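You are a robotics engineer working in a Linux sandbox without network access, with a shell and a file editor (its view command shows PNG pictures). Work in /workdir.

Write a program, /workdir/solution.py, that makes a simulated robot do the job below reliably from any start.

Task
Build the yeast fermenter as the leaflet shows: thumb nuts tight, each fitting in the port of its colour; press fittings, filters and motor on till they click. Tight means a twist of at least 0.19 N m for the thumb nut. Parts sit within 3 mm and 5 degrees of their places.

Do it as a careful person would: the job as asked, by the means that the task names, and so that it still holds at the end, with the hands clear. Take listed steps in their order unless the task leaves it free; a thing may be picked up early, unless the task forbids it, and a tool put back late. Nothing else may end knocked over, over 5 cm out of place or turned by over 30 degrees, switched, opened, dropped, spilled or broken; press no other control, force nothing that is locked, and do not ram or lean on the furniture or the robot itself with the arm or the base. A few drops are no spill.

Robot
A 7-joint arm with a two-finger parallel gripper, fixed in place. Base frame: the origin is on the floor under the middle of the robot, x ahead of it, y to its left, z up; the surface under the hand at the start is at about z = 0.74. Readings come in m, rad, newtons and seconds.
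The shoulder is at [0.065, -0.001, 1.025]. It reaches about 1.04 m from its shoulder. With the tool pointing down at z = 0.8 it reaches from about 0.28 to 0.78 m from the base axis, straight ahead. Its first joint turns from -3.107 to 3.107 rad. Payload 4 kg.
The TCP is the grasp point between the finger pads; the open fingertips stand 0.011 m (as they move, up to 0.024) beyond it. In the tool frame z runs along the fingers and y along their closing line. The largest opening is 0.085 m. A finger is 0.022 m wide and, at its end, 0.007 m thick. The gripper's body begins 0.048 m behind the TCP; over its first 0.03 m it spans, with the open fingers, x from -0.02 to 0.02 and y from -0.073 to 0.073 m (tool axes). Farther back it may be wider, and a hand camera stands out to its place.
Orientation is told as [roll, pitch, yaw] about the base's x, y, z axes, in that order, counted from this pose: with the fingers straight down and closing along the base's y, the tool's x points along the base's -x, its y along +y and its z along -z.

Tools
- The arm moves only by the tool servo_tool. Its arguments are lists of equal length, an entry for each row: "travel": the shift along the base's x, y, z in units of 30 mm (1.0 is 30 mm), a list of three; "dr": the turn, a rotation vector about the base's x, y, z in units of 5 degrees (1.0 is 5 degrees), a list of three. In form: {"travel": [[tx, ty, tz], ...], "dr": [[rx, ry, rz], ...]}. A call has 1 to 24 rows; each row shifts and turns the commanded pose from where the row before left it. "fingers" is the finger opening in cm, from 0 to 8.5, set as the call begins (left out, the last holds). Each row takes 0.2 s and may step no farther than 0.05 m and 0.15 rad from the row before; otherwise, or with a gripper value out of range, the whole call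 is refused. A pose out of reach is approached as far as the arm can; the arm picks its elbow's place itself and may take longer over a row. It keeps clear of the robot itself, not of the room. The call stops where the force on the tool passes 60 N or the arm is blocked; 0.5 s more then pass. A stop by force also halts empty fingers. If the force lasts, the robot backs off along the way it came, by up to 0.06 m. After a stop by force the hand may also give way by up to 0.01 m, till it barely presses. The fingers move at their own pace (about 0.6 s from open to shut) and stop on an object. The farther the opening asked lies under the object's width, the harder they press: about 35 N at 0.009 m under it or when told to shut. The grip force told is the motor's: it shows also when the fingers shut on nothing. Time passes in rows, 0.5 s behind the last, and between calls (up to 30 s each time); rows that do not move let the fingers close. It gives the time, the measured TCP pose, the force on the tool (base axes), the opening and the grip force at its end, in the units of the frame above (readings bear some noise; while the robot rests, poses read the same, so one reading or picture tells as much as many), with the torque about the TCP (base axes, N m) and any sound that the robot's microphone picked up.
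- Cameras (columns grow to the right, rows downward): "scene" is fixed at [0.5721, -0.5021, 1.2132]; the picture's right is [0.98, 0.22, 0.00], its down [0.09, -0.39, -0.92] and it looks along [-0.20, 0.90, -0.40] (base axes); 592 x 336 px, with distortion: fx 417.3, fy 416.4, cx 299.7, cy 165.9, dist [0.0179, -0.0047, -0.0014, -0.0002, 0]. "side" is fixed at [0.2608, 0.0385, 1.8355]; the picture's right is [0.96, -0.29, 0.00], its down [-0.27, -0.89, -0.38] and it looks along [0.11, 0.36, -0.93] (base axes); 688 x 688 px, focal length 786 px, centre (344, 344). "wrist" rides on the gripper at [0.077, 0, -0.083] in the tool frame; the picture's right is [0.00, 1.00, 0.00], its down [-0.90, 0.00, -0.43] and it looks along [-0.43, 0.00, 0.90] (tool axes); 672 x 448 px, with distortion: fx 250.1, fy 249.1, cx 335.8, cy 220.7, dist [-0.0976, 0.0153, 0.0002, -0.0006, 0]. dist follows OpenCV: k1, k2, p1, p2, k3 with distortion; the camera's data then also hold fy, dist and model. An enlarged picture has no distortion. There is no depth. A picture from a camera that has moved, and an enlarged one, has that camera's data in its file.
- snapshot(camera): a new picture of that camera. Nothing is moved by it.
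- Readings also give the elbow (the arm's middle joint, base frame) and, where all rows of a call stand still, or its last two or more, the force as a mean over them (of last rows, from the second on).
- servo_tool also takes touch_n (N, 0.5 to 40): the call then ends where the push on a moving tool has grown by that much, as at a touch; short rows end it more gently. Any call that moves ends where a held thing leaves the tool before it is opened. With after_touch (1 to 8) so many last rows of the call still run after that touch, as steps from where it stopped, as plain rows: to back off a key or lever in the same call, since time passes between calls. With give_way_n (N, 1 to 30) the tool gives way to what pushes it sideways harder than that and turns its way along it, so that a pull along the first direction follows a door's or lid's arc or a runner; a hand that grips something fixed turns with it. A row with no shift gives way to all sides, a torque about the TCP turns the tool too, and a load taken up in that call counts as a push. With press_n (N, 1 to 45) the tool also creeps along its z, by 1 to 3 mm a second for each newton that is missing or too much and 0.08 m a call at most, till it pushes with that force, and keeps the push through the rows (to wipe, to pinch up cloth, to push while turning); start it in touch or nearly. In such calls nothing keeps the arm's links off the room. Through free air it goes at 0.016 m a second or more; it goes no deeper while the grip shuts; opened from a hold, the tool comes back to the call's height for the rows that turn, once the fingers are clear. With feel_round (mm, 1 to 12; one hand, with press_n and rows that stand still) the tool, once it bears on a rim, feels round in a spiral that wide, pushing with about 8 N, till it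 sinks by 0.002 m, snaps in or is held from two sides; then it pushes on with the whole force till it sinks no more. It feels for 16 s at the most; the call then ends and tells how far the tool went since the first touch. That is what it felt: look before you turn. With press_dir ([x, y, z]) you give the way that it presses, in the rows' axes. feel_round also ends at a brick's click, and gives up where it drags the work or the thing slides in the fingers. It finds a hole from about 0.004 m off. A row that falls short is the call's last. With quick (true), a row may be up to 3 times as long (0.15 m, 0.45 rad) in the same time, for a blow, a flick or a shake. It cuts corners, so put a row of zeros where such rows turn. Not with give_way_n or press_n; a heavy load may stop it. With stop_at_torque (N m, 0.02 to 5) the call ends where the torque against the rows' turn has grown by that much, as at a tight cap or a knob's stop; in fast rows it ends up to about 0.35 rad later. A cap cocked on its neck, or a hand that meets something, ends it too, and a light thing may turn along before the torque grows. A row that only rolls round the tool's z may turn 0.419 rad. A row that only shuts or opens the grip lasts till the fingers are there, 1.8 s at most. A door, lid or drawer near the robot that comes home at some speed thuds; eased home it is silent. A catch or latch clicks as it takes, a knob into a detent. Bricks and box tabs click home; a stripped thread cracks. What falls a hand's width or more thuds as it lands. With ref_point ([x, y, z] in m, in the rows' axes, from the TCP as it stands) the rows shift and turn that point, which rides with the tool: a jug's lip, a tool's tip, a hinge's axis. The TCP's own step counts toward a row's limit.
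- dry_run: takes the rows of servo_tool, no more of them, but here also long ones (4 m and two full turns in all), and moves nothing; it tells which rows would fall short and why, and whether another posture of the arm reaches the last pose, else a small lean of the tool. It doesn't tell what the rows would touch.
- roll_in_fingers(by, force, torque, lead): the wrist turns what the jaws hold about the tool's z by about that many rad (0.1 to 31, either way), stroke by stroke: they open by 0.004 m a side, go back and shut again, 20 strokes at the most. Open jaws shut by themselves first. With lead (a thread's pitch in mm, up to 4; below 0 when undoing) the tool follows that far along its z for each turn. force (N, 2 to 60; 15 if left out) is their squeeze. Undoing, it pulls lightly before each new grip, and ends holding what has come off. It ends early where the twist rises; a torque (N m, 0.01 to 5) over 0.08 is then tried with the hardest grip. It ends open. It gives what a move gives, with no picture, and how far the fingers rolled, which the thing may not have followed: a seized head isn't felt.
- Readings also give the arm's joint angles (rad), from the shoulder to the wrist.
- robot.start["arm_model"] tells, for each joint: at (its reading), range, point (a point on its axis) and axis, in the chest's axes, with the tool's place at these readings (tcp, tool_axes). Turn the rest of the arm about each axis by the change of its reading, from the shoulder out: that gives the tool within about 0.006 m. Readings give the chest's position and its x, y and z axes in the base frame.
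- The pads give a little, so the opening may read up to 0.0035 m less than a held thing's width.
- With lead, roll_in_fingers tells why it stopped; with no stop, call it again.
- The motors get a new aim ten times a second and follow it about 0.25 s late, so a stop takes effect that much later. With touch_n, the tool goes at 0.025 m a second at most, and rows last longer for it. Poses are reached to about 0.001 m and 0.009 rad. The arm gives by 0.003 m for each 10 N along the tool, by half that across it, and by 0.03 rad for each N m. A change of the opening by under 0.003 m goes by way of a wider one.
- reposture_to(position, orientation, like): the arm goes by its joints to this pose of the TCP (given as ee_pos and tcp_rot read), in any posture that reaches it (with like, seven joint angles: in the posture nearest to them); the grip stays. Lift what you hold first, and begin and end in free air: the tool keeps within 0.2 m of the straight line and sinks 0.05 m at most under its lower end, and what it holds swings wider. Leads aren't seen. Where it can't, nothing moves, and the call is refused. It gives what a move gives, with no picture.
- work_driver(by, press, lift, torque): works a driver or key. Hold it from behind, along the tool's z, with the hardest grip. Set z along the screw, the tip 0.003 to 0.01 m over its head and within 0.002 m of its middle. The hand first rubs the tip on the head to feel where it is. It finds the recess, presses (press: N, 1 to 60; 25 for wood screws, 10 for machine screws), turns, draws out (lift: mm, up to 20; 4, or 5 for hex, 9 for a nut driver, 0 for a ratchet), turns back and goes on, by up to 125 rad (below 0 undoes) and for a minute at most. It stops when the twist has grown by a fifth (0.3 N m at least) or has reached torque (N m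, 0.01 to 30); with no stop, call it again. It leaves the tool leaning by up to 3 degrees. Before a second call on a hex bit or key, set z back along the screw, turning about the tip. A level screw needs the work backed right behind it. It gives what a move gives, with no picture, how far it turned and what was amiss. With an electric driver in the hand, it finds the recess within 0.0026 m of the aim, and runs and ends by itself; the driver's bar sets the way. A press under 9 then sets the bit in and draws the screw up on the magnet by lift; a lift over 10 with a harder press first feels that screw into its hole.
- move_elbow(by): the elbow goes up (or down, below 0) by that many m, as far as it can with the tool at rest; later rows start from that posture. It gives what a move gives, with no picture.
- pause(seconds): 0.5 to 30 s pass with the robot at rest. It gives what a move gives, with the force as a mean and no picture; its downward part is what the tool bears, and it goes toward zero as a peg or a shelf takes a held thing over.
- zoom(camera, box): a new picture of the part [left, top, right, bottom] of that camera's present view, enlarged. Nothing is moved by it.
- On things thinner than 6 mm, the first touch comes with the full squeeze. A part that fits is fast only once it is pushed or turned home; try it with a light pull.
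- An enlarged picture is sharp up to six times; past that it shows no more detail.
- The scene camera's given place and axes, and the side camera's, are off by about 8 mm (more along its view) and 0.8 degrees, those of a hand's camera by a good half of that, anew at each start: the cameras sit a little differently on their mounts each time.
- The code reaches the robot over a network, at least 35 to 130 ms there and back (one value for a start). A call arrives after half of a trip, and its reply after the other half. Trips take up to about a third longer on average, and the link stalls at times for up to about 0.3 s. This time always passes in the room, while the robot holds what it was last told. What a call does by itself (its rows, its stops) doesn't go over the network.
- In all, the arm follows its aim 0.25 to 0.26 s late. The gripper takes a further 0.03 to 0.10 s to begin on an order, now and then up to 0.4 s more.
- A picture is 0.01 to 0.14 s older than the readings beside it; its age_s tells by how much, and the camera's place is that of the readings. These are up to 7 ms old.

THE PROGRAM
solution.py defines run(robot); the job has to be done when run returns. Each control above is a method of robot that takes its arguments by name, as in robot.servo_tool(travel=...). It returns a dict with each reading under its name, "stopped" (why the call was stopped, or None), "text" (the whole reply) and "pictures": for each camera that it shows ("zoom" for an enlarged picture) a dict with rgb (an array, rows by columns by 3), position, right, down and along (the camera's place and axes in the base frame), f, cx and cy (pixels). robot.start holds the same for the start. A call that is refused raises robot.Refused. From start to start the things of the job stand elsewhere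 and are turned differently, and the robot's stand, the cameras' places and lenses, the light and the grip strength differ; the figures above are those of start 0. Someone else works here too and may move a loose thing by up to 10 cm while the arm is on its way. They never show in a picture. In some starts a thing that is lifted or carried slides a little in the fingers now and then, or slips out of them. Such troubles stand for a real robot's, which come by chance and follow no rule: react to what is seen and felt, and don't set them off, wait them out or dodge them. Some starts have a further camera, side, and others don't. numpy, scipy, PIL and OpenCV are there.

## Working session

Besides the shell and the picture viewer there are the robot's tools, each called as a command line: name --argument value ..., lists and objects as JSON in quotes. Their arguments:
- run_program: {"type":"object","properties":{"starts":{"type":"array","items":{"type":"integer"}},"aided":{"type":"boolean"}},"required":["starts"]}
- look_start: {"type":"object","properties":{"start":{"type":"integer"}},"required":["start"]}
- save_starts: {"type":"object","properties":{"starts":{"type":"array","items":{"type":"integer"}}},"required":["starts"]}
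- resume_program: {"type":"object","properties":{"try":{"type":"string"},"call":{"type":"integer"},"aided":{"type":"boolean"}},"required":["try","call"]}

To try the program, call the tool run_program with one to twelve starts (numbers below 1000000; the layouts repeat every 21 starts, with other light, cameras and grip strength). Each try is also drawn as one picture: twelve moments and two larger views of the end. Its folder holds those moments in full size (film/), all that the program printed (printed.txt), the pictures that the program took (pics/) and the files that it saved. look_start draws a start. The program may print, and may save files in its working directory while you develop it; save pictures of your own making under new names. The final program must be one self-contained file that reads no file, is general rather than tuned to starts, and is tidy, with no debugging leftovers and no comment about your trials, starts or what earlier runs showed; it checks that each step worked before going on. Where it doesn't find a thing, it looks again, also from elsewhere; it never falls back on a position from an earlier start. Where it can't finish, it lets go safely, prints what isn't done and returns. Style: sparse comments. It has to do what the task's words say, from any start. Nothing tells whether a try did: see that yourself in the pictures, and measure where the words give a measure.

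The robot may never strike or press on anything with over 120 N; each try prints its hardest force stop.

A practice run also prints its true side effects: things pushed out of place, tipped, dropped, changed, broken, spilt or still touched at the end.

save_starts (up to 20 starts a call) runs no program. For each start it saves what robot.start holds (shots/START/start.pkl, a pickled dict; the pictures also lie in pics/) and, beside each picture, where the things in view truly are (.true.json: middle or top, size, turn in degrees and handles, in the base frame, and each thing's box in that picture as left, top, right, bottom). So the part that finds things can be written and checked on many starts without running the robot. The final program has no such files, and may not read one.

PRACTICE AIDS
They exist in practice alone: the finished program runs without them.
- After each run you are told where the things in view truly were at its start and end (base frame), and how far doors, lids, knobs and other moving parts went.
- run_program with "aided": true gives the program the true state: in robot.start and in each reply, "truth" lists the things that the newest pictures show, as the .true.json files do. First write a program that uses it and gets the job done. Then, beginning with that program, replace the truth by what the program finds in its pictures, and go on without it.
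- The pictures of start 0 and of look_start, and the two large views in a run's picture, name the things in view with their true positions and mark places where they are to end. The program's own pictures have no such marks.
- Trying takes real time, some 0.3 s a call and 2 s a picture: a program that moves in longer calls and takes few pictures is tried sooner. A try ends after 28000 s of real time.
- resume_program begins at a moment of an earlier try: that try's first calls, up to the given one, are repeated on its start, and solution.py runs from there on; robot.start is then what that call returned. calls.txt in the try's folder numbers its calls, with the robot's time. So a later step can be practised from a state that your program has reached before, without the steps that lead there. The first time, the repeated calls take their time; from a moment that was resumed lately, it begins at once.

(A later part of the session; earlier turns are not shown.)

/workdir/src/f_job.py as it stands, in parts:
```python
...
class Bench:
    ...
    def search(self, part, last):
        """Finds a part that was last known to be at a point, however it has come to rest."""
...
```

run_program --starts '[112,113,114,115,116,117,118,119,120,121,122,123]' --aided true

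```text
start 112: the program ran to its end; ended at 1607 s after 715 calls; force stops 0; side effects: none; picture: runs/024_start112/film.png
truly, at the start (base frame, m): stirrer shaft middle [0.154, -0.52, 0.811], turned -127.0 degrees; impeller middle [0.092, -0.407, 0.755], turned -127.0 degrees; impeller middle [0.043, -0.471, 0.755], turned -127.0 degrees; spacer sleeve middle [0.007, -0.519, 0.762], turned -127.0 degrees; glass cylinder middle [0.523, -0.294, 0.8], turned -128.0 degrees; baffle cage middle [0.675, -0.131, 0.79], turned -11.0 degrees; rim gasket middle [0.518, 0.021, 0.746], turned 105.0 degrees; head plate middle [0.375, -0.132, 0.754], turned -144.0 degrees; thumb nut middle [0.397, -0.5, 0.748], turned 169.0 degrees; thumb nut middle [0.255, -0.273, 0.748], turned 107.0 degrees; thumb nut middle [-0.116, -0.507, 0.748], turned -177.0 degrees; acidity probe middle [0.258, -0.57, 0.829], turned -101.0 degrees; oxygen probe middle [0.249, -0.619, 0.829], turned -101.0 degrees; temperature probe middle [0.239, -0.668, 0.829], turned -101.0 degrees; sparger tube middle [0.229, -0.717, 0.829], turned -101.0 degrees; condenser middle [0.12, -0.563, 0.792], turned -127.0 degrees
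truly, at the end (base frame, m): stirrer shaft middle [0.325, -0.382, 0.837], turned -113.0 degrees; impeller middle [0.325, -0.382, 0.839], turned -75.0 degrees; impeller middle [0.258, -0.456, 0.76], turned -33.0 degrees; spacer sleeve middle [0.325, -0.382, 0.818], turned -78.0 degrees; glass cylinder middle [0.325, -0.382, 0.822], turned -144.0 degrees; baffle cage middle [0.327, -0.383, 0.82], turned -133.0 degrees; rim gasket middle [0.326, -0.383, 0.879], turned 73.0 degrees; head plate middle [0.333, -0.391, 0.899], turned -135.0 degrees; thumb nut middle [0.38, -0.436, 0.907], turned 166.0 degrees; thumb nut middle [0.352, -0.309, 0.907], turned 159.0 degrees; thumb nut middle [0.253, -0.408, 0.907], turned -113.0 degrees; acidity probe middle [0.315, -0.344, 0.87], turned -87.0 degrees; oxygen probe middle [0.335, -0.421, 0.87], turned -161.0 degrees; temperature probe middle [0.364, -0.393, 0.87], turned -75.0 degrees; sparger tube middle [0.353, -0.354, 0.87], turned -71.0 degrees; condenser middle [0.297, -0.411, 0.923], turned -83.0 degrees
END 3169s cpu 593 ['FAILED lower impeller', '#67 the arm stopped on its way: stopped in row 17: the held thing left the', '#235 dev time limit', '#237 dev time limit']

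start 113: the program ran to its end; ended at 1617 s after 759 calls; force stops 0; side effects: none; picture: runs/024_start113/film.png
truly, at the start (base frame, m): stirrer shaft middle [0.491, -0.141, 0.811], turned -79.0 degrees; impeller middle [0.394, -0.11, 0.755], turned -90.0 degrees; impeller middle [0.394, -0.19, 0.755], turned -90.0 degrees; spacer sleeve middle [0.393, -0.25, 0.762], turned -90.0 degrees; glass cylinder middle [0.605, 0.254, 0.8], turned -97.0 degrees; baffle cage middle [0.546, 0.442, 0.79], turned 16.0 degrees; rim gasket middle [0.342, 0.49, 0.746], turned -83.0 degrees; head plate middle [0.378, 0.298, 0.754], turned -85.0 degrees; thumb nut middle [0.323, -0.002, 0.748], turned 92.0 degrees; thumb nut middle [0.327, 0.055, 0.748], turned 8.0 degrees; thumb nut middle [0.633, -0.003, 0.748], turned -120.0 degrees; acidity probe middle [0.674, -0.092, 0.829], turned -103.0 degrees; oxygen probe middle [0.662, -0.14, 0.829], turned -103.0 degrees; temperature probe middle [0.651, -0.189, 0.829], turned -103.0 degrees; sparger tube middle [0.639, -0.238, 0.829], turned -103.0 degrees; condenser middle [0.502, -0.195, 0.792], turned -79.0 degrees
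truly, at the end (base frame, m): stirrer shaft middle [0.5, 0.06, 0.837], turned -48.0 degrees; impeller middle [0.5, 0.06, 0.853], turned -90.0 degrees; impeller middle [0.5, 0.06, 0.811], turned -90.0 degrees; spacer sleeve middle [0.5, 0.06, 0.832], turned 0.0 degrees; glass cylinder middle [0.5, 0.06, 0.822], turned -126.0 degrees; baffle cage middle [0.5, 0.061, 0.82], turned -90.0 degrees; rim gasket middle [0.501, 0.06, 0.879], turned -128.0 degrees; head plate middle [0.512, 0.06, 0.899], turned -90.0 degrees; thumb nut middle [0.577, 0.06, 0.907], turned 67.0 degrees; thumb nut middle [0.468, 0.13, 0.907], turned -36.0 degrees; thumb nut middle [0.468, -0.01, 0.907], turned -107.0 degrees; acidity probe middle [0.466, 0.08, 0.87], turned -88.0 degrees; oxygen probe middle [0.535, 0.04, 0.87], turned 154.0 degrees; temperature probe middle [0.535, 0.08, 0.87], turned 55.0 degrees; sparger tube middle [0.5, 0.1, 0.87], turned -28.0 degrees; condenser middle [0.5, 0.02, 0.923], turned -48.0 degrees
END 3027s cpu 394 ['#222 the nut 1 does not go down', '#295 the arm stopped on its way: None', '#337 the yellow probe cannot be set in its place with this grip', '#380 the arm stopped on its way: None']

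start 114: the program ran to its end; ended at 1105 s after 580 calls; force stops 0; side effects: none; picture: runs/024_start114/film.png
truly, at the start (base frame, m): stirrer shaft middle [0.457, -0.134, 0.811], turned -97.0 degrees; impeller middle [0.365, -0.115, 0.755], turned -90.0 degrees; impeller middle [0.365, -0.195, 0.755], turned -90.0 degrees; spacer sleeve middle [0.365, -0.255, 0.762], turned -90.0 degrees; glass cylinder middle [0.603, 0.269, 0.8], turned 55.0 degrees; baffle cage middle [0.511, 0.471, 0.79], turned 64.0 degrees; rim gasket middle [0.345, 0.438, 0.746], turned -91.0 degrees; head plate middle [0.403, 0.255, 0.754], turned -92.0 degrees; thumb nut middle [0.274, 0.19, 0.748], turned -44.0 degrees; thumb nut middle [0.365, 0.05, 0.748], turned -53.0 degrees; thumb nut middle [0.373, -0.013, 0.748], turned -105.0 degrees; acidity probe middle [0.581, -0.096, 0.829], turned -62.0 degrees; oxygen probe middle [0.605, -0.14, 0.829], turned -62.0 degrees; temperature probe middle [0.629, -0.184, 0.829], turned -62.0 degrees; sparger tube middle [0.653, -0.228, 0.829], turned -62.0 degrees; condenser middle [0.45, -0.188, 0.792], turned -97.0 degrees
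truly, at the end (base frame, m): stirrer shaft middle [0.5, 0.06, 0.837], turned -67.0 degrees; impeller middle [0.5, 0.06, 0.853], turned -91.0 degrees; impeller middle [0.5, 0.06, 0.811], turned -30.0 degrees; spacer sleeve middle [0.5, 0.06, 0.832], turned -9.0 degrees; glass cylinder middle [0.5, 0.061, 0.822], turned 26.0 degrees; baffle cage middle [0.5, 0.062, 0.82], turned -1.0 degrees; rim gasket middle [0.501, 0.061, 0.879], turned -94.0 degrees; head plate middle [0.512, 0.06, 0.899], turned -90.0 degrees; thumb nut middle [0.467, -0.01, 0.907], turned -89.0 degrees; thumb nut middle [0.467, 0.13, 0.907], turned -172.0 degrees; thumb nut middle [0.577, 0.06, 0.907], turned 66.0 degrees; acidity probe middle [0.581, -0.096, 0.829], turned -62.0 degrees; oxygen probe middle [0.605, -0.14, 0.829], turned -62.0 degrees; temperature probe middle [0.629, -0.184, 0.829], turned -62.0 degrees; sparger tube middle [0.653, -0.228, 0.829], turned -62.0 degrees; condenser middle [0.45, -0.188, 0.792], turned -97.0 degrees
END 2013s cpu 231 ['#89 the arm stopped on its way: None', '#205 the arm stopped on its way: None', '#268 the arm stopped on its way: None', '#326 the arm stopped on its way: None']

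start 115: the program ran to its end; ended at 3194 s after 1422 calls; force stops 1, the hardest at 60 N; side effects: none; picture: runs/024_start115/film.png
truly, at the start (base frame, m): stirrer shaft middle [0.501, 0.28, 0.811], turned -28.0 degrees; impeller middle [0.377, 0.212, 0.755], turned -45.0 degrees; impeller middle [0.433, 0.156, 0.755], turned -45.0 degrees; spacer sleeve middle [0.476, 0.113, 0.762], turned -45.0 degrees; glass cylinder middle [0.278, 0.656, 0.8], turned -42.0 degrees; baffle cage middle [0.124, 0.766, 0.79], turned -105.0 degrees; rim gasket middle [-0.014, 0.625, 0.746], turned -30.0 degrees; head plate middle [0.143, 0.526, 0.754], turned -49.0 degrees; thumb nut middle [0.6, 0.472, 0.748], turned -82.0 degrees; thumb nut middle [0.4, 0.627, 0.748], turned -126.0 degrees; thumb nut middle [0.211, 0.357, 0.748], turned 87.0 degrees; acidity probe middle [0.642, 0.382, 0.829], turned -39.0 degrees; oxygen probe middle [0.681, 0.351, 0.829], turned -39.0 degrees; temperature probe middle [0.72, 0.32, 0.829], turned -39.0 degrees; sparger tube middle [0.759, 0.289, 0.829], turned -39.0 degrees; condenser middle [0.549, 0.254, 0.792], turned -28.0 degrees
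truly, at the end (base frame, m): stirrer shaft middle [0.382, 0.466, 0.837], turned -53.0 degrees; impeller middle [0.381, 0.466, 0.811], turned -37.0 degrees; impeller middle [0.313, 0.354, 0.747], turned -117.0 degrees; spacer sleeve middle [0.382, 0.466, 0.832], turned 54.0 degrees; glass cylinder middle [0.36, 0.438, 0.827], turned 9.0 degrees; baffle cage middle [0.46, 0.554, 0.805], turned 15.0 degrees; rim gasket middle [0.397, 0.523, 0.833], turned 22.0 degrees; head plate middle [-0.026, 0.631, 0.754], turned 112.0 degrees; thumb nut middle [0.6, 0.472, 0.748], turned -82.0 degrees; thumb nut middle [0.4, 0.627, 0.748], turned -126.0 degrees; thumb nut middle [0.211, 0.357, 0.748], turned 87.0 degrees; acidity probe middle [0.642, 0.382, 0.829], turned -39.0 degrees; oxygen probe middle [0.681, 0.351, 0.829], turned -39.0 degrees; temperature probe middle [0.72, 0.32, 0.829], turned -39.0 degrees; sparger tube middle [0.759, 0.289, 0.829], turned -39.0 degrees; condenser middle [0.549, 0.254, 0.792], turned -28.0 degrees
GAVE UP at head plate 5809s cpu 1744 ['FAILED gasket', 'FAILED cage', 'FAILED upper impeller', '#1 reposture_to was refused: it found no way there; nothing moved']

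start 116: the program ran to its end; ended at 1242 s after 649 calls; force stops 0; side effects: none; picture: runs/024_start116/film.png
truly, at the start (base frame, m): stirrer shaft middle [0.602, 0.245, 0.811], turned -40.0 degrees; impeller middle [0.509, 0.182, 0.755], turned -49.0 degrees; impeller middle [0.562, 0.122, 0.755], turned -49.0 degrees; spacer sleeve middle [0.602, 0.077, 0.762], turned -49.0 degrees; glass cylinder middle [0.367, 0.582, 0.8], turned 46.0 degrees; baffle cage middle [0.223, 0.675, 0.79], turned 42.0 degrees; rim gasket middle [0.061, 0.561, 0.746], turned 111.0 degrees; head plate middle [0.224, 0.45, 0.754], turned -45.0 degrees; thumb nut middle [0.4, 0.248, 0.748], turned -107.0 degrees; thumb nut middle [0.328, 0.272, 0.748], turned -93.0 degrees; thumb nut middle [0.293, 0.329, 0.748], turned 76.0 degrees; acidity probe middle [0.692, 0.315, 0.829], turned -28.0 degrees; oxygen probe middle [0.737, 0.291, 0.829], turned -28.0 degrees; temperature probe middle [0.781, 0.268, 0.829], turned -28.0 degrees; sparger tube middle [0.825, 0.245, 0.829], turned -28.0 degrees; condenser middle [0.645, 0.21, 0.792], turned -40.0 degrees
truly, at the end (base frame, m): stirrer shaft middle [0.453, 0.396, 0.837], turned -25.0 degrees; impeller middle [0.452, 0.396, 0.853], turned -45.0 degrees; impeller middle [0.453, 0.396, 0.811], turned -45.0 degrees; spacer sleeve middle [0.453, 0.396, 0.832], turned 29.0 degrees; glass cylinder middle [0.452, 0.396, 0.822], turned 32.0 degrees; baffle cage middle [0.452, 0.396, 0.82], turned -46.0 degrees; rim gasket middle [0.453, 0.397, 0.879], turned 57.0 degrees; head plate middle [0.46, 0.405, 0.899], turned -45.0 degrees; thumb nut middle [0.507, 0.45, 0.907], turned -47.0 degrees; thumb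 nut middle [0.38, 0.422, 0.907], turned -121.0 degrees; thumb nut middle [0.479, 0.324, 0.907], turned 48.0 degrees; acidity probe middle [0.413, 0.386, 0.87], turned -12.0 degrees; oxygen probe middle [0.491, 0.407, 0.87], turned -72.0 degrees; temperature probe middle [0.462, 0.435, 0.87], turned 3.0 degrees; sparger tube middle [0.424, 0.425, 0.87], turned -58.0 degrees; condenser middle [0.48, 0.368, 0.923], turned -10.0 degrees
END 2341s cpu 275 ['#177 the arm stopped on its way: stopped in row 9: the held thing left the ', '#339 the arm stopped on its way: None', '#498 the arm stopped on its way: None', '#546 the blue filter cannot be set in its place with this grip']

start 117: the program ran to its end; ended at 2249 s after 972 calls; force stops 0; side effects: none; picture: runs/024_start117/film.png
truly, at the start (base frame, m): stirrer shaft middle [0.466, -0.041, 0.811], turned -85.0 degrees; impeller middle [0.383, -0.08, 0.755], turned -100.0 degrees; impeller middle [0.369, -0.159, 0.755], turned -100.0 degrees; spacer sleeve middle [0.359, -0.218, 0.762], turned -100.0 degrees; glass cylinder middle [0.564, 0.32, 0.8], turned 15.0 degrees; baffle cage middle [0.611, 0.5, 0.79], turned 124.0 degrees; rim gasket middle [0.397, 0.508, 0.746], turned -158.0 degrees; head plate middle [0.351, 0.316, 0.754], turned -99.0 degrees; thumb nut middle [0.314, 0.164, 0.748], turned -165.0 degrees; thumb nut middle [0.308, 0.049, 0.748], turned -107.0 degrees; thumb nut middle [0.31, 0.116, 0.748], turned -93.0 degrees; acidity probe middle [0.566, -0.072, 0.829], turned -93.0 degrees; oxygen probe middle [0.564, -0.122, 0.829], turned -93.0 degrees; temperature probe middle [0.562, -0.172, 0.829], turned -93.0 degrees; sparger tube middle [0.56, -0.222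, 0.829], turned -93.0 degrees; condenser middle [0.471, -0.096, 0.792], turned -85.0 degrees
truly, at the end (base frame, m): stirrer shaft middle [0.474, -0.023, 0.791], turned -67.0 degrees; impeller middle [0.501, 0.109, 0.847], turned -90.0 degrees; impeller middle [0.502, 0.111, 0.805], turned -91.0 degrees; spacer sleeve middle [0.501, 0.11, 0.826], turned -32.0 degrees; glass cylinder middle [0.5, 0.111, 0.822], turned -1.0 degrees; baffle cage middle [0.5, 0.11, 0.82], turned 179.0 degrees; rim gasket middle [0.5, 0.111, 0.879], turned 128.0 degrees; head plate middle [0.512, 0.11, 0.899], turned -90.0 degrees; thumb nut middle [0.467, 0.18, 0.907], turned 157.0 degrees; thumb nut middle [0.467, 0.04, 0.907], turned -43.0 degrees; thumb nut middle [0.471, 0.113, 0.906], turned -136.0 degrees; acidity probe middle [0.566, -0.072, 0.829], turned -93.0 degrees; oxygen probe middle [0.564, -0.122, 0.829], turned -93.0 degrees; temperature probe middle [0.562, -0.172, 0.829], turned -93.0 degrees; sparger tube middle [0.56, -0.222, 0.829], turned -93.0 degrees; condenser middle [0.471, -0.096, 0.792], turned -85.0 degrees
END 3902s cpu 864 ['FAILED nut 1', 'FAILED shaft', '#58 the arm stopped on its way: None', '#234 the arm stopped on its way: stopped in row 18: the arm was blocked (ha']

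start 118: the program ran to its end; ended at 1308 s after 661 calls; force stops 0; side effects: none; picture: runs/024_start118/film.png
truly, at the start (base frame, m): stirrer shaft middle [0.495, 0.296, 0.811], turned -41.0 degrees; impeller middle [0.365, 0.236, 0.755], turned -48.0 degrees; impeller middle [0.418, 0.176, 0.755], turned -48.0 degrees; spacer sleeve middle [0.458, 0.131, 0.762], turned -48.0 degrees; glass cylinder middle [0.304, 0.644, 0.8], turned -44.0 degrees; baffle cage middle [0.218, 0.761, 0.79], turned -37.0 degrees; rim gasket middle [0.026, 0.683, 0.746], turned 29.0 degrees; head plate middle [0.184, 0.506, 0.754], turned -63.0 degrees; thumb nut middle [0.259, 0.296, 0.748], turned 140.0 degrees; thumb nut middle [0.25, 0.357, 0.748], turned -143.0 degrees; thumb nut middle [0.553, 0.537, 0.748], turned 126.0 degrees; acidity probe middle [0.653, 0.302, 0.829], turned -44.0 degrees; oxygen probe middle [0.689, 0.267, 0.829], turned -44.0 degrees; temperature probe middle [0.725, 0.233, 0.829], turned -44.0 degrees; sparger tube middle [0.761, 0.198, 0.829], turned -44.0 degrees; condenser middle [0.536, 0.259, 0.792], turned -41.0 degrees
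truly, at the end (base frame, m): stirrer shaft middle [0.417, 0.431, 0.837], turned -27.0 degrees; impeller middle [0.417, 0.431, 0.811], turned -45.0 degrees; impeller middle [0.418, 0.431, 0.853], turned -45.0 degrees; spacer sleeve middle [0.418, 0.431, 0.832], turned 22.0 degrees; glass cylinder middle [0.417, 0.431, 0.822], turned -58.0 degrees; baffle cage middle [0.418, 0.432, 0.82], turned -136.0 degrees; rim gasket middle [0.417, 0.432, 0.879], turned -4.0 degrees; head plate middle [0.425, 0.44, 0.899], turned -45.0 degrees; thumb nut middle [0.345, 0.458, 0.907], turned 124.0 degrees; thumb nut middle [0.472, 0.486, 0.907], turned 63.0 degrees; thumb nut middle [0.444, 0.359, 0.907], turned 112.0 degrees; acidity probe middle [0.379, 0.421, 0.87], turned -43.0 degrees; oxygen probe middle [0.456, 0.442, 0.87], turned -88.0 degrees; temperature probe middle [0.427, 0.47, 0.87], turned 147.0 degrees; sparger tube middle [0.389, 0.46, 0.87], turned -28.0 degrees; condenser middle [0.446, 0.403, 0.923], turned -26.0 degrees
END 2411s cpu 275 ['#152 the arm stopped on its way: stopped in row 16: the held thing left the', '#326 the arm stopped on its way: None', '#368 the yellow probe cannot be set in its place with this grip', '#494 the arm stopped on its way: None']

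start 119: the program ran to its end; ended at 980 s after 486 calls; force stops 0; side effects: none; picture: runs/024_start119/film.png
truly, at the start (base frame, m): stirrer shaft middle [0.514, -0.182, 0.811], turned -78.0 degrees; impeller middle [0.363, -0.231, 0.755], turned -76.0 degrees; impeller middle [0.382, -0.309, 0.755], turned -76.0 degrees; spacer sleeve middle [0.396, -0.367, 0.762], turned -76.0 degrees; glass cylinder middle [0.55, 0.191, 0.8], turned 98.0 degrees; baffle cage middle [0.569, 0.394, 0.79], turned -40.0 degrees; rim gasket middle [0.389, 0.434, 0.746], turned 114.0 degrees; head plate middle [0.374, 0.238, 0.754], turned -98.0 degrees; thumb nut middle [0.376, -0.108, 0.748], turned 60.0 degrees; thumb nut middle [0.638, -0.046, 0.748], turned -120.0 degrees; thumb nut middle [0.282, -0.039, 0.748], turned -143.0 degrees; acidity probe middle [0.706, -0.139, 0.829], turned -108.0 degrees; oxygen probe middle [0.691, -0.186, 0.829], turned -108.0 degrees; temperature probe middle [0.675, -0.234, 0.829], turned -108.0 degrees; sparger tube middle [0.659, -0.281, 0.829], turned -108.0 degrees; condenser middle [0.525, -0.236, 0.792], turned -78.0 degrees
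truly, at the end (base frame, m): stirrer shaft middle [0.5, 0.01, 0.837], turned -63.0 degrees; impeller middle [0.5, 0.01, 0.811], turned -30.0 degrees; impeller middle [0.5, 0.01, 0.853], turned -30.0 degrees; spacer sleeve middle [0.5, 0.01, 0.832], turned -5.0 degrees; glass cylinder middle [0.5, 0.009, 0.822], turned 82.0 degrees; baffle cage middle [0.5, 0.01, 0.82], turned -1.0 degrees; rim gasket middle [0.5, 0.008, 0.879], turned 78.0 degrees; head plate middle [0.512, 0.01, 0.899], turned -90.0 degrees; thumb nut middle [0.577, 0.01, 0.907], turned 90.0 degrees; thumb nut middle [0.467, -0.06, 0.907], turned -68.0 degrees; thumb nut middle [0.468, 0.08, 0.907], turned -127.0 degrees; acidity probe middle [0.706, -0.139, 0.829], turned -108.0 degrees; oxygen probe middle [0.691, -0.186, 0.829], turned -108.0 degrees; temperature probe middle [0.675, -0.234, 0.829], turned -108.0 degrees; sparger tube middle [0.659, -0.281, 0.829], turned -108.0 degrees; condenser middle [0.525, -0.236, 0.792], turned -78.0 degrees
END 1992s cpu 260 ['#80 the arm stopped on its way: None', '#140 the arm stopped on its way: None', '#255 the arm stopped on its way: None', '#385 the fingers missed the nut 3']

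start 120: the program ran to its end; ended at 1784 s after 807 calls; force stops 0; side effects: none; picture: runs/024_start120/film.png
truly, at the start (base frame, m): stirrer shaft middle [0.473, -0.09, 0.811], turned -78.0 degrees; impeller middle [0.381, -0.109, 0.755], turned -88.0 degrees; impeller middle [0.384, -0.189, 0.755], turned -88.0 degrees; spacer sleeve middle [0.386, -0.249, 0.762], turned -88.0 degrees; glass cylinder middle [0.597, 0.306, 0.8], turned -24.0 degrees; baffle cage middle [0.603, 0.516, 0.79], turned -134.0 degrees; rim gasket middle [0.41, 0.477, 0.746], turned -5.0 degrees; head plate middle [0.372, 0.289, 0.754], turned -101.0 degrees; thumb nut middle [0.295, -0.024, 0.748], turned 157.0 degrees; thumb nut middle [0.636, -0.008, 0.748], turned -18.0 degrees; thumb nut middle [0.311, -0.289, 0.748], turned 37.0 degrees; acidity probe middle [0.662, -0.108, 0.829], turned -56.0 degrees; oxygen probe middle [0.69, -0.15, 0.829], turned -56.0 degrees; temperature probe middle [0.718, -0.191, 0.829], turned -56.0 degrees; sparger tube middle [0.746, -0.232, 0.829], turned -56.0 degrees; condenser middle [0.485, -0.144, 0.792], turned -78.0 degrees
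truly, at the end (base frame, m): stirrer shaft middle [0.5, 0.06, 0.837], turned -62.0 degrees; impeller middle [0.5, 0.06, 0.853], turned -90.0 degrees; impeller middle [0.5, 0.06, 0.811], turned -31.0 degrees; spacer sleeve middle [0.5, 0.06, 0.832], turned -31.0 degrees; glass cylinder middle [0.5, 0.061, 0.822], turned -55.0 degrees; baffle cage middle [0.501, 0.061, 0.82], turned 89.0 degrees; rim gasket middle [0.501, 0.062, 0.879], turned -80.0 degrees; head plate middle [0.511, 0.06, 0.899], turned -90.0 degrees; thumb nut middle [0.577, 0.06, 0.907], turned 157.0 degrees; thumb nut middle [0.468, 0.13, 0.907], turned 14.0 degrees; thumb nut middle [0.468, -0.01, 0.907], turned 99.0 degrees; acidity probe middle [0.465, 0.08, 0.87], turned 98.0 degrees; oxygen probe middle [0.534, 0.04, 0.87], turned -99.0 degrees; temperature probe middle [0.534, 0.08, 0.87], turned -25.0 degrees; sparger tube middle [0.499, 0.1, 0.87], turned -55.0 degrees; condenser middle [0.499, 0.02, 0.923], turned -52.0 degrees
END 3448s cpu 690 ['#267 the arm stopped on its way: None', '#316 the red probe cannot be set in its place with this grip', '#377 the arm stopped on its way: None', '#561 the arm stopped on its way: None']

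start 121: the program ran to its end; ended at 1089 s after 546 calls; force stops 0; side effects: none; picture: runs/024_start121/film.png
truly, at the start (base frame, m): stirrer shaft middle [0.622, 0.178, 0.811], turned -68.0 degrees; impeller middle [0.491, 0.063, 0.755], turned -36.0 degrees; impeller middle [0.556, 0.016, 0.755], turned -36.0 degrees; spacer sleeve middle [0.604, -0.02, 0.762], turned -36.0 degrees; glass cylinder middle [0.356, 0.498, 0.8], turned 56.0 degrees; baffle cage middle [0.212, 0.663, 0.79], turned 134.0 degrees; rim gasket middle [0.03, 0.517, 0.746], turned 113.0 degrees; head plate middle [0.207, 0.37, 0.754], turned -33.0 degrees; thumb nut middle [0.577, 0.386, 0.748], turned -135.0 degrees; thumb nut middle [0.54, 0.235, 0.748], turned 73.0 degrees; thumb nut middle [0.498, -0.06, 0.748], turned -148.0 degrees; acidity probe middle [0.657, 0.35, 0.829], turned -33.0 degrees; oxygen probe middle [0.699, 0.323, 0.829], turned -33.0 degrees; temperature probe middle [0.741, 0.296, 0.829], turned -33.0 degrees; sparger tube middle [0.783, 0.268, 0.829], turned -33.0 degrees; condenser middle [0.643, 0.127, 0.792], turned -68.0 degrees
truly, at the end (base frame, m): stirrer shaft middle [0.453, 0.325, 0.837], turned -37.0 degrees; impeller middle [0.453, 0.325, 0.853], turned 15.0 degrees; impeller middle [0.453, 0.325, 0.811], turned 8.0 degrees; spacer sleeve middle [0.453, 0.325, 0.832], turned -37.0 degrees; glass cylinder middle [0.453, 0.326, 0.822], turned 37.0 degrees; baffle cage middle [0.451, 0.325, 0.82], turned 46.0 degrees; rim gasket middle [0.453, 0.326, 0.879], turned 85.0 degrees; head plate middle [0.207, 0.37, 0.754], turned -33.0 degrees; thumb nut middle [0.577, 0.386, 0.748], turned -135.0 degrees; thumb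 nut middle [0.54, 0.235, 0.748], turned 73.0 degrees; thumb nut middle [0.498, -0.06, 0.748], turned -148.0 degrees; acidity probe middle [0.657, 0.35, 0.829], turned -33.0 degrees; oxygen probe middle [0.699, 0.323, 0.829], turned -33.0 degrees; temperature probe middle [0.741, 0.296, 0.829], turned -33.0 degrees; sparger tube middle [0.783, 0.268, 0.829], turned -33.0 degrees; condenser middle [0.643, 0.127, 0.792], turned -68.0 degrees
GAVE UP at head plate 2084s cpu 357 ['#217 the shaft is nowhere to be seen', '#327 the arm stopped on its way: None', '#376 the spacer cannot be set in its place with this grip', '#460 the arm stopped on its way: None']

start 122: the program ran to its end; ended at 2287 s after 1061 calls; force stops 0; side effects: ferm ph on the floor; picture: runs/024_start122/film.png
truly, at the start (base frame, m): stirrer shaft middle [0.451, 0.261, 0.811], turned -28.0 degrees; impeller middle [0.346, 0.195, 0.755], turned -37.0 degrees; impeller middle [0.41, 0.147, 0.755], turned -37.0 degrees; spacer sleeve middle [0.458, 0.111, 0.762], turned -37.0 degrees; glass cylinder middle [0.298, 0.657, 0.8], turned -144.0 degrees; baffle cage middle [0.147, 0.721, 0.79], turned 134.0 degrees; rim gasket middle [-0.039, 0.673, 0.746], turned -110.0 degrees; head plate middle [0.11, 0.506, 0.754], turned -30.0 degrees; thumb nut middle [0.495, 0.507, 0.748], turned 148.0 degrees; thumb nut middle [0.234, 0.562, 0.748], turned 29.0 degrees; thumb nut middle [0.199, 0.363, 0.748], turned -83.0 degrees; acidity probe middle [0.63, 0.392, 0.829], turned -49.0 degrees; oxygen probe middle [0.663, 0.354, 0.829], turned -49.0 degrees; temperature probe middle [0.696, 0.317, 0.829], turned -49.0 degrees; sparger tube middle [0.729, 0.279, 0.829], turned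 -49.0 degrees; condenser middle [0.499, 0.236, 0.792], turned -28.0 degrees
truly, at the end (base frame, m): stirrer shaft middle [0.347, 0.431, 0.837], turned 2.0 degrees; impeller middle [0.347, 0.431, 0.853], turned -45.0 degrees; impeller middle [0.347, 0.432, 0.811], turned 14.0 degrees; spacer sleeve middle [0.347, 0.431, 0.832], turned 37.0 degrees; glass cylinder middle [0.347, 0.432, 0.822], turned 171.0 degrees; baffle cage middle [0.346, 0.433, 0.82], turned -135.0 degrees; rim gasket middle [0.347, 0.432, 0.879], turned 177.0 degrees; head plate middle [0.355, 0.44, 0.899], turned -45.0 degrees; thumb nut middle [0.373, 0.359, 0.907], turned 157.0 degrees; thumb nut middle [0.274, 0.458, 0.907], turned -1.0 degrees; thumb nut middle [0.401, 0.486, 0.907], turned -112.0 degrees; acidity probe middle [0.05, 0.262, 0.038], turned -9.0 degrees; oxygen probe middle [0.385, 0.442, 0.87], turned -93.0 degrees; temperature probe middle [0.357, 0.471, 0.87], turned 168.0 degrees; sparger tube middle [0.319, 0.46, 0.87], turned 106.0 degrees; condenser middle [0.375, 0.404, 0.923], turned -127.0 degrees
END 4490s cpu 711 ['FAILED red probe', '#282 the arm stopped on its way: None', '#321 the yellow probe cannot be set in its place with this grip', '#379 the arm stopped on its way: None']

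start 123: the program ran to its end; ended at 1540 s after 698 calls; force stops 5, the hardest at 92 N; side effects: ferm cage on the floor; ferm leaflet on the floor; ferm glass broken; picture: runs/024_start123/film.png
truly, at the start (base frame, m): stirrer shaft middle [0.482, -0.148, 0.811], turned -65.0 degrees; impeller middle [0.372, -0.099, 0.755], turned -89.0 degrees; impeller middle [0.373, -0.179, 0.755], turned -89.0 degrees; spacer sleeve middle [0.373, -0.239, 0.762], turned -89.0 degrees; glass cylinder middle [0.564, 0.281, 0.8], turned 106.0 degrees; baffle cage middle [0.569, 0.453, 0.79], turned 134.0 degrees; rim gasket middle [0.32, 0.51, 0.746], turned -123.0 degrees; head plate middle [0.386, 0.291, 0.754], turned -86.0 degrees; thumb nut middle [0.375, 0.048, 0.748], turned 162.0 degrees; thumb nut middle [0.286, -0.179, 0.748], turned -75.0 degrees; thumb nut middle [0.267, 0.32, 0.748], turned -102.0 degrees; acidity probe middle [0.619, -0.131, 0.829], turned -86.0 degrees; oxygen probe middle [0.623, -0.181, 0.829], turned -86.0 degrees; temperature probe middle [0.626, -0.231, 0.829], turned -86.0 degrees; sparger tube middle [0.629, -0.281, 0.829], turned -86.0 degrees; condenser middle [0.505, -0.198, 0.792], turned -65.0 degrees
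truly, at the end (base frame, m): stirrer shaft middle [0.566, 0.07, 0.768], turned 173.0 degrees; impeller middle [0.501, 0.06, 0.847], turned -30.0 degrees; impeller middle [0.5, 0.06, 0.805], turned 30.0 degrees; spacer sleeve middle [0.5, 0.059, 0.826], turned -44.0 degrees; glass cylinder middle [-0.492, 3.494, -59.96], turned -10.0 degrees; baffle cage middle [0.822, -0.387, 0.053], turned 158.0 degrees; rim gasket middle [0.304, 0.513, 0.746], turned -120.0 degrees; head plate middle [0.384, 0.29, 0.754], turned -87.0 degrees; thumb nut middle [0.375, 0.048, 0.748], turned 162.0 degrees; thumb nut middle [0.286, -0.179, 0.748], turned -75.0 degrees; thumb nut middle [0.267, 0.32, 0.748], turned -102.0 degrees; acidity probe middle [0.619, -0.131, 0.829], turned -86.0 degrees; oxygen probe middle [0.623, -0.181, 0.829], turned -86.0 degrees; temperature probe middle [0.626, -0.231, 0.829], turned -86.0 degrees; sparger tube middle [0.629, -0.281, 0.829], turned -86.0 degrees; condenser middle [0.505, -0.198, 0.792], turned -65.0 degrees
GAVE UP at glass 2855s cpu 527 ['FAILED shaft', '#60 the arm stopped on its way: None', '#164 the shaft cannot be set in its place with this grip', '#167 the arm stopped on its way: stopped in row 4: the force on the tool pa']
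```

```bash
cd /workdir; for s in 112 113 114 115 116 117 118 119 120 121 122 123; do echo "--- $s"; grep -E "^(== |DROP|FAILED|TROUBLE|GAVE| pick)| set_down" runs/024_start$s/log.txt | grep -v "stopped on its way: None" | python3 -c "
import sys,re
cur=None;out=[]
for l in sys.stdin:
    l=l.strip()
    if l.startswith('=='):
        if cur and any(not x.startswith('p') for x in out): print(cur,'|',' '.join(out)[:330])
        cur=l[3:];out=[]
    elif l.startswith('pick'): out.append('p'+re.search(r'slant=(\d+)',l)[1])
    elif l.startswith('set_down'): out.append('SET')
    elif l.startswith('DROP'): out.append('DROP')
    elif 'dev time' in l: out.append('T')
    else: out.append('['+re.sub(r'TROUBLE (the )?','',l).replace(cur.split(' ',1)[1],'').replace('arm stopped on its way: stopped in row','')[:26].strip()+']')
if any(not x.startswith('p') for x in out): print(cur,'|',' '.join(out)[:330])
"; done
```

```text
--- 112
59 lower impeller | p0 [17: the held thing left t] T T T T T T T T T [FAILED]
468 green probe | p0 DROP p105 [cannot be set in its plac] SET p42
646 motor | p0 DROP p0
--- 113
172 nut 1 | p10 [does not go down] SET p0
285 yellow probe | p0 DROP p133 [cannot be set in its plac] SET p42
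368 green probe | p0 DROP p105 [cannot be set in its plac] SET p42
464 plug | p0 DROP p0
675 motor | p0 DROP [is not in its place] p42
--- 114
77 spacer | p0 DROP p42
194 cage | p0 DROP p0
258 gasket | p0 DROP p0
316 head plate | p0 DROP p0 [10: the held thing left t] p0
457 nut 1 | p5 DROP p135 [cannot be set in its plac] SET p34
--- 115
0 finding the parts | [reposture_to was refused:]
47 shaft | p0 DROP p120 [cannot be set in its plac] SET p34 [is not in the fingers as] [is not in the fingers as] SET p75 [cannot be set in its plac] SET p42
375 lower impeller | p0 DROP p0
459 upper impeller | p0 DROP T T T T T T T T T [FAILED]
720 cage | p10 [does not go down] [13: the force on the tool] [has left the fingers] [is not in its place] T [is not in its place] T [is not in its place] T [is not in its place] T [is not in its place] T [is not in its place] T [is not in its place] T [is not in its place] T [FAILED]
1000 gasket | [fingers missed the] p0 [is not in its place] [is not in its place] [there is no way to reach t] [there is no way to reach t] [there is no way to reach t] [there is no way to reach t] [there is no way to reach t] [there is no way to reach t] [there is no way to reach t] [there is no way to reach t] [FAILED]
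1169 head plate | p0 [does not go down] SET p1 [cannot be set in its plac] SET p0 [cannot be set in its plac] SET p0 [cannot be set in its plac] SET p0 [cannot be set in its plac] SET p0 [cannot be set in its plac] SET p0 [cannot be set in its plac] SET p0 [cannot be set in its plac] SET p0 [cannot be set in its plac] SET [has left the fingers] [
--- 116
170 gasket | p0 [9: the held thing left th] p0
328 plug | p1 DROP p0
487 blue filter | p0 DROP p90 [cannot be set in its plac] SET p34
--- 117
48 shaft | p0 DROP [18: the arm was blocked (] T T T T T T T T [FAILED]
464 cage | p0 DROP p0
552 nut 1 | p5 DROP [is nowhere to be seen] T T T T T T T T [FAILED]
906 nut 3 | p10 DROP p5
--- 118
144 gasket | p0 [16: the held thing left t] p0
316 yellow probe | p10 DROP p89 [cannot be set in its plac] SET p42
484 blue filter | p0 DROP p78 [cannot be set in its plac] SET p18
572 motor | p26 DROP p76 [cannot be set in its plac] SET p42
--- 119
69 lower impeller | p0 DROP p0
129 spacer | p0 DROP p0
245 gasket | p0 DROP p0
375 nut 3 | [fingers missed the] p20 [cannot be set in its plac] DROP [cannot be set in its plac] p50 [cannot be set in its plac] SET p0
--- 120
257 red probe | p0 DROP p57 [cannot be set in its plac] SET p42
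366 condenser | p0 DROP p0
550 blue filter | p0 DROP p105 [cannot be set in its plac] SET p34
719 motor | p0 DROP p105 [cannot be set in its plac] SET p42
--- 121
78 shaft | [is nowhere to be seen] p0
315 spacer | p0 DROP p60 [cannot be set in its plac] SET p0
449 cage | p0 DROP p0
526 head plate | [there is no way to reach t] [there is no way to reach t] [there is no way to reach t] [there is no way to reach t] [there is no way to reach t] [there is no way to reach t] [there is no way to reach t] [there is no way to reach t] [there is no way to reach t] [there is no way to reach t] [GAVE UP at]
--- 122
272 yellow probe | p10 DROP p90 [cannot be set in its plac] SET p34
369 red probe | p5 DROP [is nowhere to be seen] T T T T T T T T [FAILED]
616 condenser | p0 DROP [is not in its place] p75 [cannot be set in its plac] SET [fingers do not get round t] [fingers do not get round t] p50 [cannot be set in its plac] SET p42
905 sparger | p18 DROP p60 [cannot be set in its plac] SET p18
--- 123
50 shaft | p0 DROP p50 [cannot be set in its plac] [4: the force on the tool] [cannot be set in its plac] [6: the force on the tool] [cannot be set in its plac] [7: the force on the tool] [cannot be set in its plac] [5: the force on the tool] [cannot be set in its plac] SET T T T T [FAILED]
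371 lower impeller | p0 DROP p0 [is not in its place] [is not in its place] p0
515 spacer | p0 DROP
545 glass | [fingers missed the] [fingers missed the] [fingers missed the] [fingers missed the] [fingers missed the] [fingers missed the] [fingers missed the] [fingers missed the] [fingers missed the] [fingers missed the] [GAVE UP at]
```

```bash
cd /workdir && grep -E "^ find|^ calibrate" runs/024_start121/log.txt | cut -c1-150 | head -40; sed -n '/== 526/,$p' runs/024_start121/log.txt | head -12 | cut -c1-200; echo; sed -n '/^DROP shaft/,/== 371/p' runs/024_start123/log.txt | grep -v -E "identify|examine|merit" | cut -c1-290 | sed -n '12,75p'
```

```text
 find base (True, (array([452.58, 330.35, 740.  ]), -45))
 find head plate (True, (array([196.24, 362.01, 740.  ]), -33))
 calibrate (True, array([ 2.1 ,  4.23, -2.92]))
 find base (True, (array([452.69, 324.65, 740.  ]), -45))
 find gasket (True, (array([ 29.79, 517.47, 740.  ]), 0))
 find cage (True, (array([211.94, 663.29, 740.  ]), 44))
 find glass (True, (array([356.55, 498.14, 740.  ]), 0))
 find motor (True, (array([766.12,  21.89, 740.  ]), 0))
 find yellow probe (True, (array([741.2, 295.2, 762. ]), 0))
 find green probe (True, (array([699.33, 322.59, 762.  ]), 0))
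 find red probe (True, (array([657.43, 349.94, 762.  ]), 0))
 find sparger (True, (array([782.83, 267.97, 752.  ]), 0))
 find orange filter (True, (array([684.52, -80.  , 748.  ]), 0))
 find blue filter (True, (array([640.05, -47.04, 748.  ]), 0))
 find lower impeller (True, (array([555.4 ,  15.06, 748.  ]), 24))
 find upper impeller (True, (array([491.12,  62.58, 748.  ]), 24))
 find plug (True, (array([663.05,  75.16, 750.  ]), 0))
 find spacer (True, (array([603.82, -20.6 , 748.  ]), 0))
 find condenser (True, (array([642.61, 126.49, 750.  ]), 0))
 find shaft (False, None)
 find nut 1 (True, (array([540.59, 234.93, 740.  ]), 0))
 find nut 2 (True, (array([576.73, 385.19, 740.  ]), 0))
 find nut 3 (True, (array([497.94, -60.49, 740.  ]), 0))
 find base (True, (array([452.89, 324.74, 740.  ]), -45))
 find shaft (True, (array([ 41.52, 374.09, 744.  ]), 0))
== 526 head plate
 choose head plate None
 choose head plate None
TROUBLE there is no way to reach the head plate
  #527 t=1066/2057 servo4 {'fingers': 2.75} p=[504.3, 295.3, 946.9] F=[-0.13, -0.3, -0.1] T=[0.05, -0.03, 0.01] w=28.2/0 j3,7=-0.2,0.3  
  #528 t=1067/2058 servo3  p=[504.0, 294.7, 996.0] F=[-0.2, 0.5, 0.3] T=[-0.03, 0.06, -0.01] w=28.2/0 j3,7=-0.3,0.4  
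 recover head plate False
 choose head plate None
 choose head plate None
TROUBLE there is no way to reach the head plate
  #529 t=1068/2060 servo4 {'fingers': 2.75} p=[504.0, 294.7, 996.1] F=[0.07, 0.21, 0.1] T=[0.01, 0.01, 0.02] w=28.2/0 j3,7=-0.3,0.4  
  #530 t=1070/2061 servo3  p=[503.8, 291.9, 1045.5] F=[0.2, -0.3, -0.8] T=[0.04, -0.02, 0.01] w=28.2/0 j3,7=-0.3,0.4  

  #70 t=127/221 servo9 {'fingers': 8.5} p=[499.6, 168.0, 1030.7] F=[0.19, 0.29, -0.09] T=[-0.01, 0.02, 0.0] w=85.2/0 j3,7=0.1,0.0  
  #73 t=130/226 servo9 {'fingers': 8.5} p=[381.1, 343.6, 1030.2] F=[-0.26, 0.06, -0.13] T=[0.01, 0.01, 0.0] w=85.2/0 j3,7=-0.0,0.0  
  #76 t=132/230 servo8 {'fingers': 8.5} p=[287.4, 271.2, 1047.0] F=[0.03, -0.22, 0.2] T=[0.02, 0.02, 0.02] w=85.2/0 j3,7=-0.1,0.0  
  #79 t=134/235 servo8 {'fingers': 8.5} p=[388.2, 134.2, 1044.9] F=[0.23, -0.29, -0.01] T=[-0.01, 0.0, 0.0] w=85.2/0 j3,7=0.2,0.0  
  #82 t=137/240 servo8 {'fingers': 8.5} p=[413.5, -34.9, 1049.0] F=[-0.16, -0.44, 0.03] T=[0.0, 0.01, 0.0] w=85.2/0 j3,7=0.4,0.1  
  #85 t=139/245 servo8 {'fingers': 8.5} p=[354.9, -196.1, 1047.5] F=[-0.07, -0.01, -0.25] T=[0.0, 0.02, -0.03] w=85.2/0 j3,7=0.6,0.1  
  #86 t=140/246 move_0 {'by': 0.3} p=[354.9, -196.0, 1047.6] F=[0.1, 0.5, 0.4] T=[0.02, 0.01, -0.01] w=85.2/0 j3,7=0.6,0.1  ['out of reach, approached as far as the arm can: row 1']
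  #87 t=142/248 servo4  p=[353.8, -197.8, 1047.5] F=[-0.12, 0.19, 0.39] T=[0.03, 0.03, -0.01] w=85.2/0 j3,7=0.6,0.1  
 choose roll=-1.3 tilt=0 room=30.0 reach=170
  #90 t=147/260 servo11  p=[499.2, 58.0, 978.0] F=[0.24, 0.3, 0.03] T=[0.0, 0.0, -0.01] w=85.2/0 j3,7=0.5,-1.1  
 choose roll=0.0 tilt=0 room=30.0 reach=170
  #92 t=151/266 servo14  p=[499.8, 58.7, 977.6] F=[-0.04, 0.01, -0.08] T=[0.04, 0.01, 0.0] w=85.2/0 j3,7=0.2,0.1  
 choose roll=1.3 tilt=0 room=30.0 reach=170
  #94 t=154/270 servo14  p=[500.3, 59.4, 978.0] F=[0.11, -0.08, 0.32] T=[-0.02, -0.05, -0.02] w=85.2/0 j3,7=-0.1,1.3  
 look_round 3
 choose roll=-1.3 tilt=0 room=30.0 reach=186
  #96 t=165/286 servo24  p=[497.8, 30.3, 953.0] F=[-0.15, 0.23, -0.16] T=[0.01, 0.0, -0.01] w=85.2/0 j3,7=0.5,-1.1  
 choose roll=0.0 tilt=0 room=30.0 reach=186
  #98 t=168/292 servo14  p=[498.6, 31.7, 953.7] F=[-0.08, -0.03, -0.18] T=[0.0, 0.0, 0.01] w=85.2/0 j3,7=0.3,0.1  
 choose roll=1.3 tilt=0 room=30.0 reach=186
  #100 t=172/299 servo14  p=[497.7, 31.7, 954.0] F=[0.15, -0.19, 0.21] T=[0.01, 0.01, 0.08] w=85.2/0 j3,7=-0.1,1.3  
 look_round 3
  #102 t=179/314 servo4  p=[497.2, 29.7, 1041.9] F=[0.2, 0.0, 0.9] T=[-0.03, -0.01, 0.02] w=85.2/0 j3,7=-0.1,1.3  
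  #103 t=183/319 servo17 {'fingers': 8.5} p=[501.9, -157.2, 1031.3] F=[-0.04, -0.18, -0.01] T=[-0.02, 0.03, -0.03] w=85.2/0 j3,7=0.3,0.1  
  #106 t=185/325 servo9 {'fingers': 8.5} p=[525.7, 55.0, 1030.7] F=[0.29, 0.35, 0.09] T=[0.02, -0.02, 0.03] w=85.2/0 j3,7=0.0,0.0  
  #109 t=188/331 servo9 {'fingers': 8.5} p=[455.0, 252.7, 1031.0] F=[-0.19, 0.18, -0.23] T=[0.03, 0.04, 0.03] w=85.2/0 j3,7=-0.2,-0.0  
  #112 t=190/338 servo9 {'fingers': 8.5} p=[304.3, 399.7, 1032.6] F=[-0.13, 0.25, -0.1] T=[0.02, -0.02, 0.0] w=85.2/0 j3,7=-0.4,-0.1  
  #115 t=193/346 servo8 {'fingers': 8.5} p=[227.5, 309.8, 1049.1] F=[-0.26, -0.5, 0.08] T=[0.01, 0.04, -0.02] w=85.2/0 j3,7=-0.4,-0.1  
  #118 t=195/354 servo8 {'fingers': 8.5} p=[354.1, 195.4, 1047.4] F=[0.02, -0.37, 0.04] T=[0.03, -0.03, -0.05] w=85.2/0 j3,7=-0.2,-0.0  
  #121 t=198/361 servo8 {'fingers': 8.5} p=[410.1, 33.6, 1048.2] F=[0.22, -0.73, 0.43] T=[0.03, -0.03, -0.01] w=85.2/0 j3,7=0.0,0.0  
  #124 t=200/369 servo8 {'fingers': 8.5} p=[385.8, -136.9, 1047.0] F=[0.04, -0.4, 0.19] T=[0.02, 0.02, 0.05] w=85.2/0 j3,7=0.3,0.1  
 choose roll=-1.3 tilt=17 room=30.0 reach=178
  #127 t=213/393 servo12  p=[662.6, -2.5, 928.3] F=[0.37, 0.11, -0.19] T=[0.0, -0.01, 0.03] w=85.2/0 j3,7=0.4,-1.0  
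 choose roll=0.0 tilt=0 room=30.0 reach=13
  #129 t=216/399 servo14  p=[720.2, -2.5, 989.3] F=[0.06, -0.39, 0.0] T=[-0.01, -0.02, 0.01] w=85.2/0 j3,7=0.1,0.0  
 choose roll=1.3 tilt=0 room=15.8 reach=31
  #131 t=220/405 servo16  p=[718.9, -2.9, 938.8] F=[0.23, -0.09, -0.14] T=[0.03, -0.01, 0.04] w=85.2/0 j3,7=-0.1,1.3  
 look_round 3
 choose roll=-1.3 tilt=17 room=11.9 reach=150
  #133 t=246/459 servo2  p=[719.3, -2.5, 974.4] F=[-0.1, 0.0, -0.2] T=[0.01, 0.0, 0.01] w=85.2/0 j3,7=-0.1,1.3  
  #134 t=252/463 servo24  p=[692.4, 13.4, 930.0] F=[0.4, -0.4, -0.3] T=[0.02, -0.02, 0.01] w=85.2/0 j3,7=0.4,-1.0  
  #135 t=253/464 servo2  p=[692.4, 13.4, 930.1] F=[-0.07, 0.06, 0.05] T=[-0.02, -0.03, -0.03] w=85.2/0 j3,7=0.4,-1.0  
 choose roll=0.0 tilt=17 room=30.0 reach=150
  #137 t=254/467 servo2  p=[693.4, 13.5, 948.5] F=[0.0, -0.4, 1.2] T=[0.02, 0.02, -0.01] w=85.2/0 j3,7=0.4,-1.1  
  #138 t=258/470 servo16  p=[692.4, 13.2, 930.8] F=[0.1, 0.0, -0.03] T=[-0.02, 0.01, -0.03] w=85.2/0 j3,7=0.1,0.1  
 choose roll=1.3 tilt=17 room=14.3 reach=150
  #140 t=259/473 servo2  p=[692.4, 13.1, 946.5] F=[0.3, -0.6, -0.2] T=[0.01, -0.01, -0.01] w=85.2/0 j3,7=0.1,0.1  
  #141 t=263/475 servo16  p=[693.4, 12.7, 931.0] F=[0.3, -0.24, -0.2] T=[0.0, 0.02, 0.02] w=85.2/0 j3,7=-0.2,1.2  
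 look_round 3
 choose roll=-1.3 tilt=17 room=11.8 reach=125
  #143 t=294/577 servo3  p=[693.5, 12.2, 988.6] F=[-0.8, 0.2, -0.4] T=[0.02, -0.01, -0.03] w=85.2/0 j3,7=-0.2,1.2  
  #144 t=300/582 servo24  p=[718.8, -20.3, 929.1] F=[-0.8, 0.0, -0.7] T=[0.01, 0.0, 0.02] w=85.2/0 j3,7=0.3,-1.1  
  #145 t=301/582 servo3  p=[718.7, -20.4, 929.3] F=[-0.12, -0.06, -0.3] T=[-0.01, -0.01, 0.05] w=85.2/0 j3,7=0.3,-1.1  
 choose roll=0.0 tilt=17 room=18.5 reach=125
  #147 t=302/585 servo3  p=[718.4, -20.5, 989.2] F=[-0.3, -0.4, 0.7] T=[0.02, 0.0, -0.01] w=85.2/0 j3,7=0.3,-1.1  
  #148 t=306/588 servo17  p=[719.3, -20.8, 930.1] F=[0.14, -0.14, -0.15] T=[-0.01, -0.01, -0.01] w=85.2/0 j3,7=0.0,0.0  
 choose roll=1.3 tilt=17 room=30.0 reach=125
  #150 t=307/591 servo2  p=[719.4, -22.0, 957.1] F=[0.8, 0.3, -0.1] T=[0.0, -0.05, -0.02] w=85.2/0 j3,7=0.0,0.0  
  #151 t=311/594 servo16  p=[718.6, -22.1, 929.8] F=[0.06, -0.08, -0.25] T=[-0.04, -0.01, -0.02] w=85.2/0 j3,7=-0.3,1.2  
 look_round 3
 choose shaft None
 choose shaft PINCH roll=-2.0 tilt=19 room=3.9 reach=52
  #153 t=342/672 servo3  p=[719.5, -19.8, 986.7] F=[0.2, 0.0, -0.9] T=[0.01, -0.01, -0.04] w=85.2/0 j3,7=-0.3,1.2  
  #154 t=348/677 servo24 {'fingers': 1.9} p=[691.4, -36.9, 985.7] F=[0.0, 0.3, -0.5] T=[0.02, 0.04, 0.02] w=18.7/0 j3,7=0.1,-1.8  
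```

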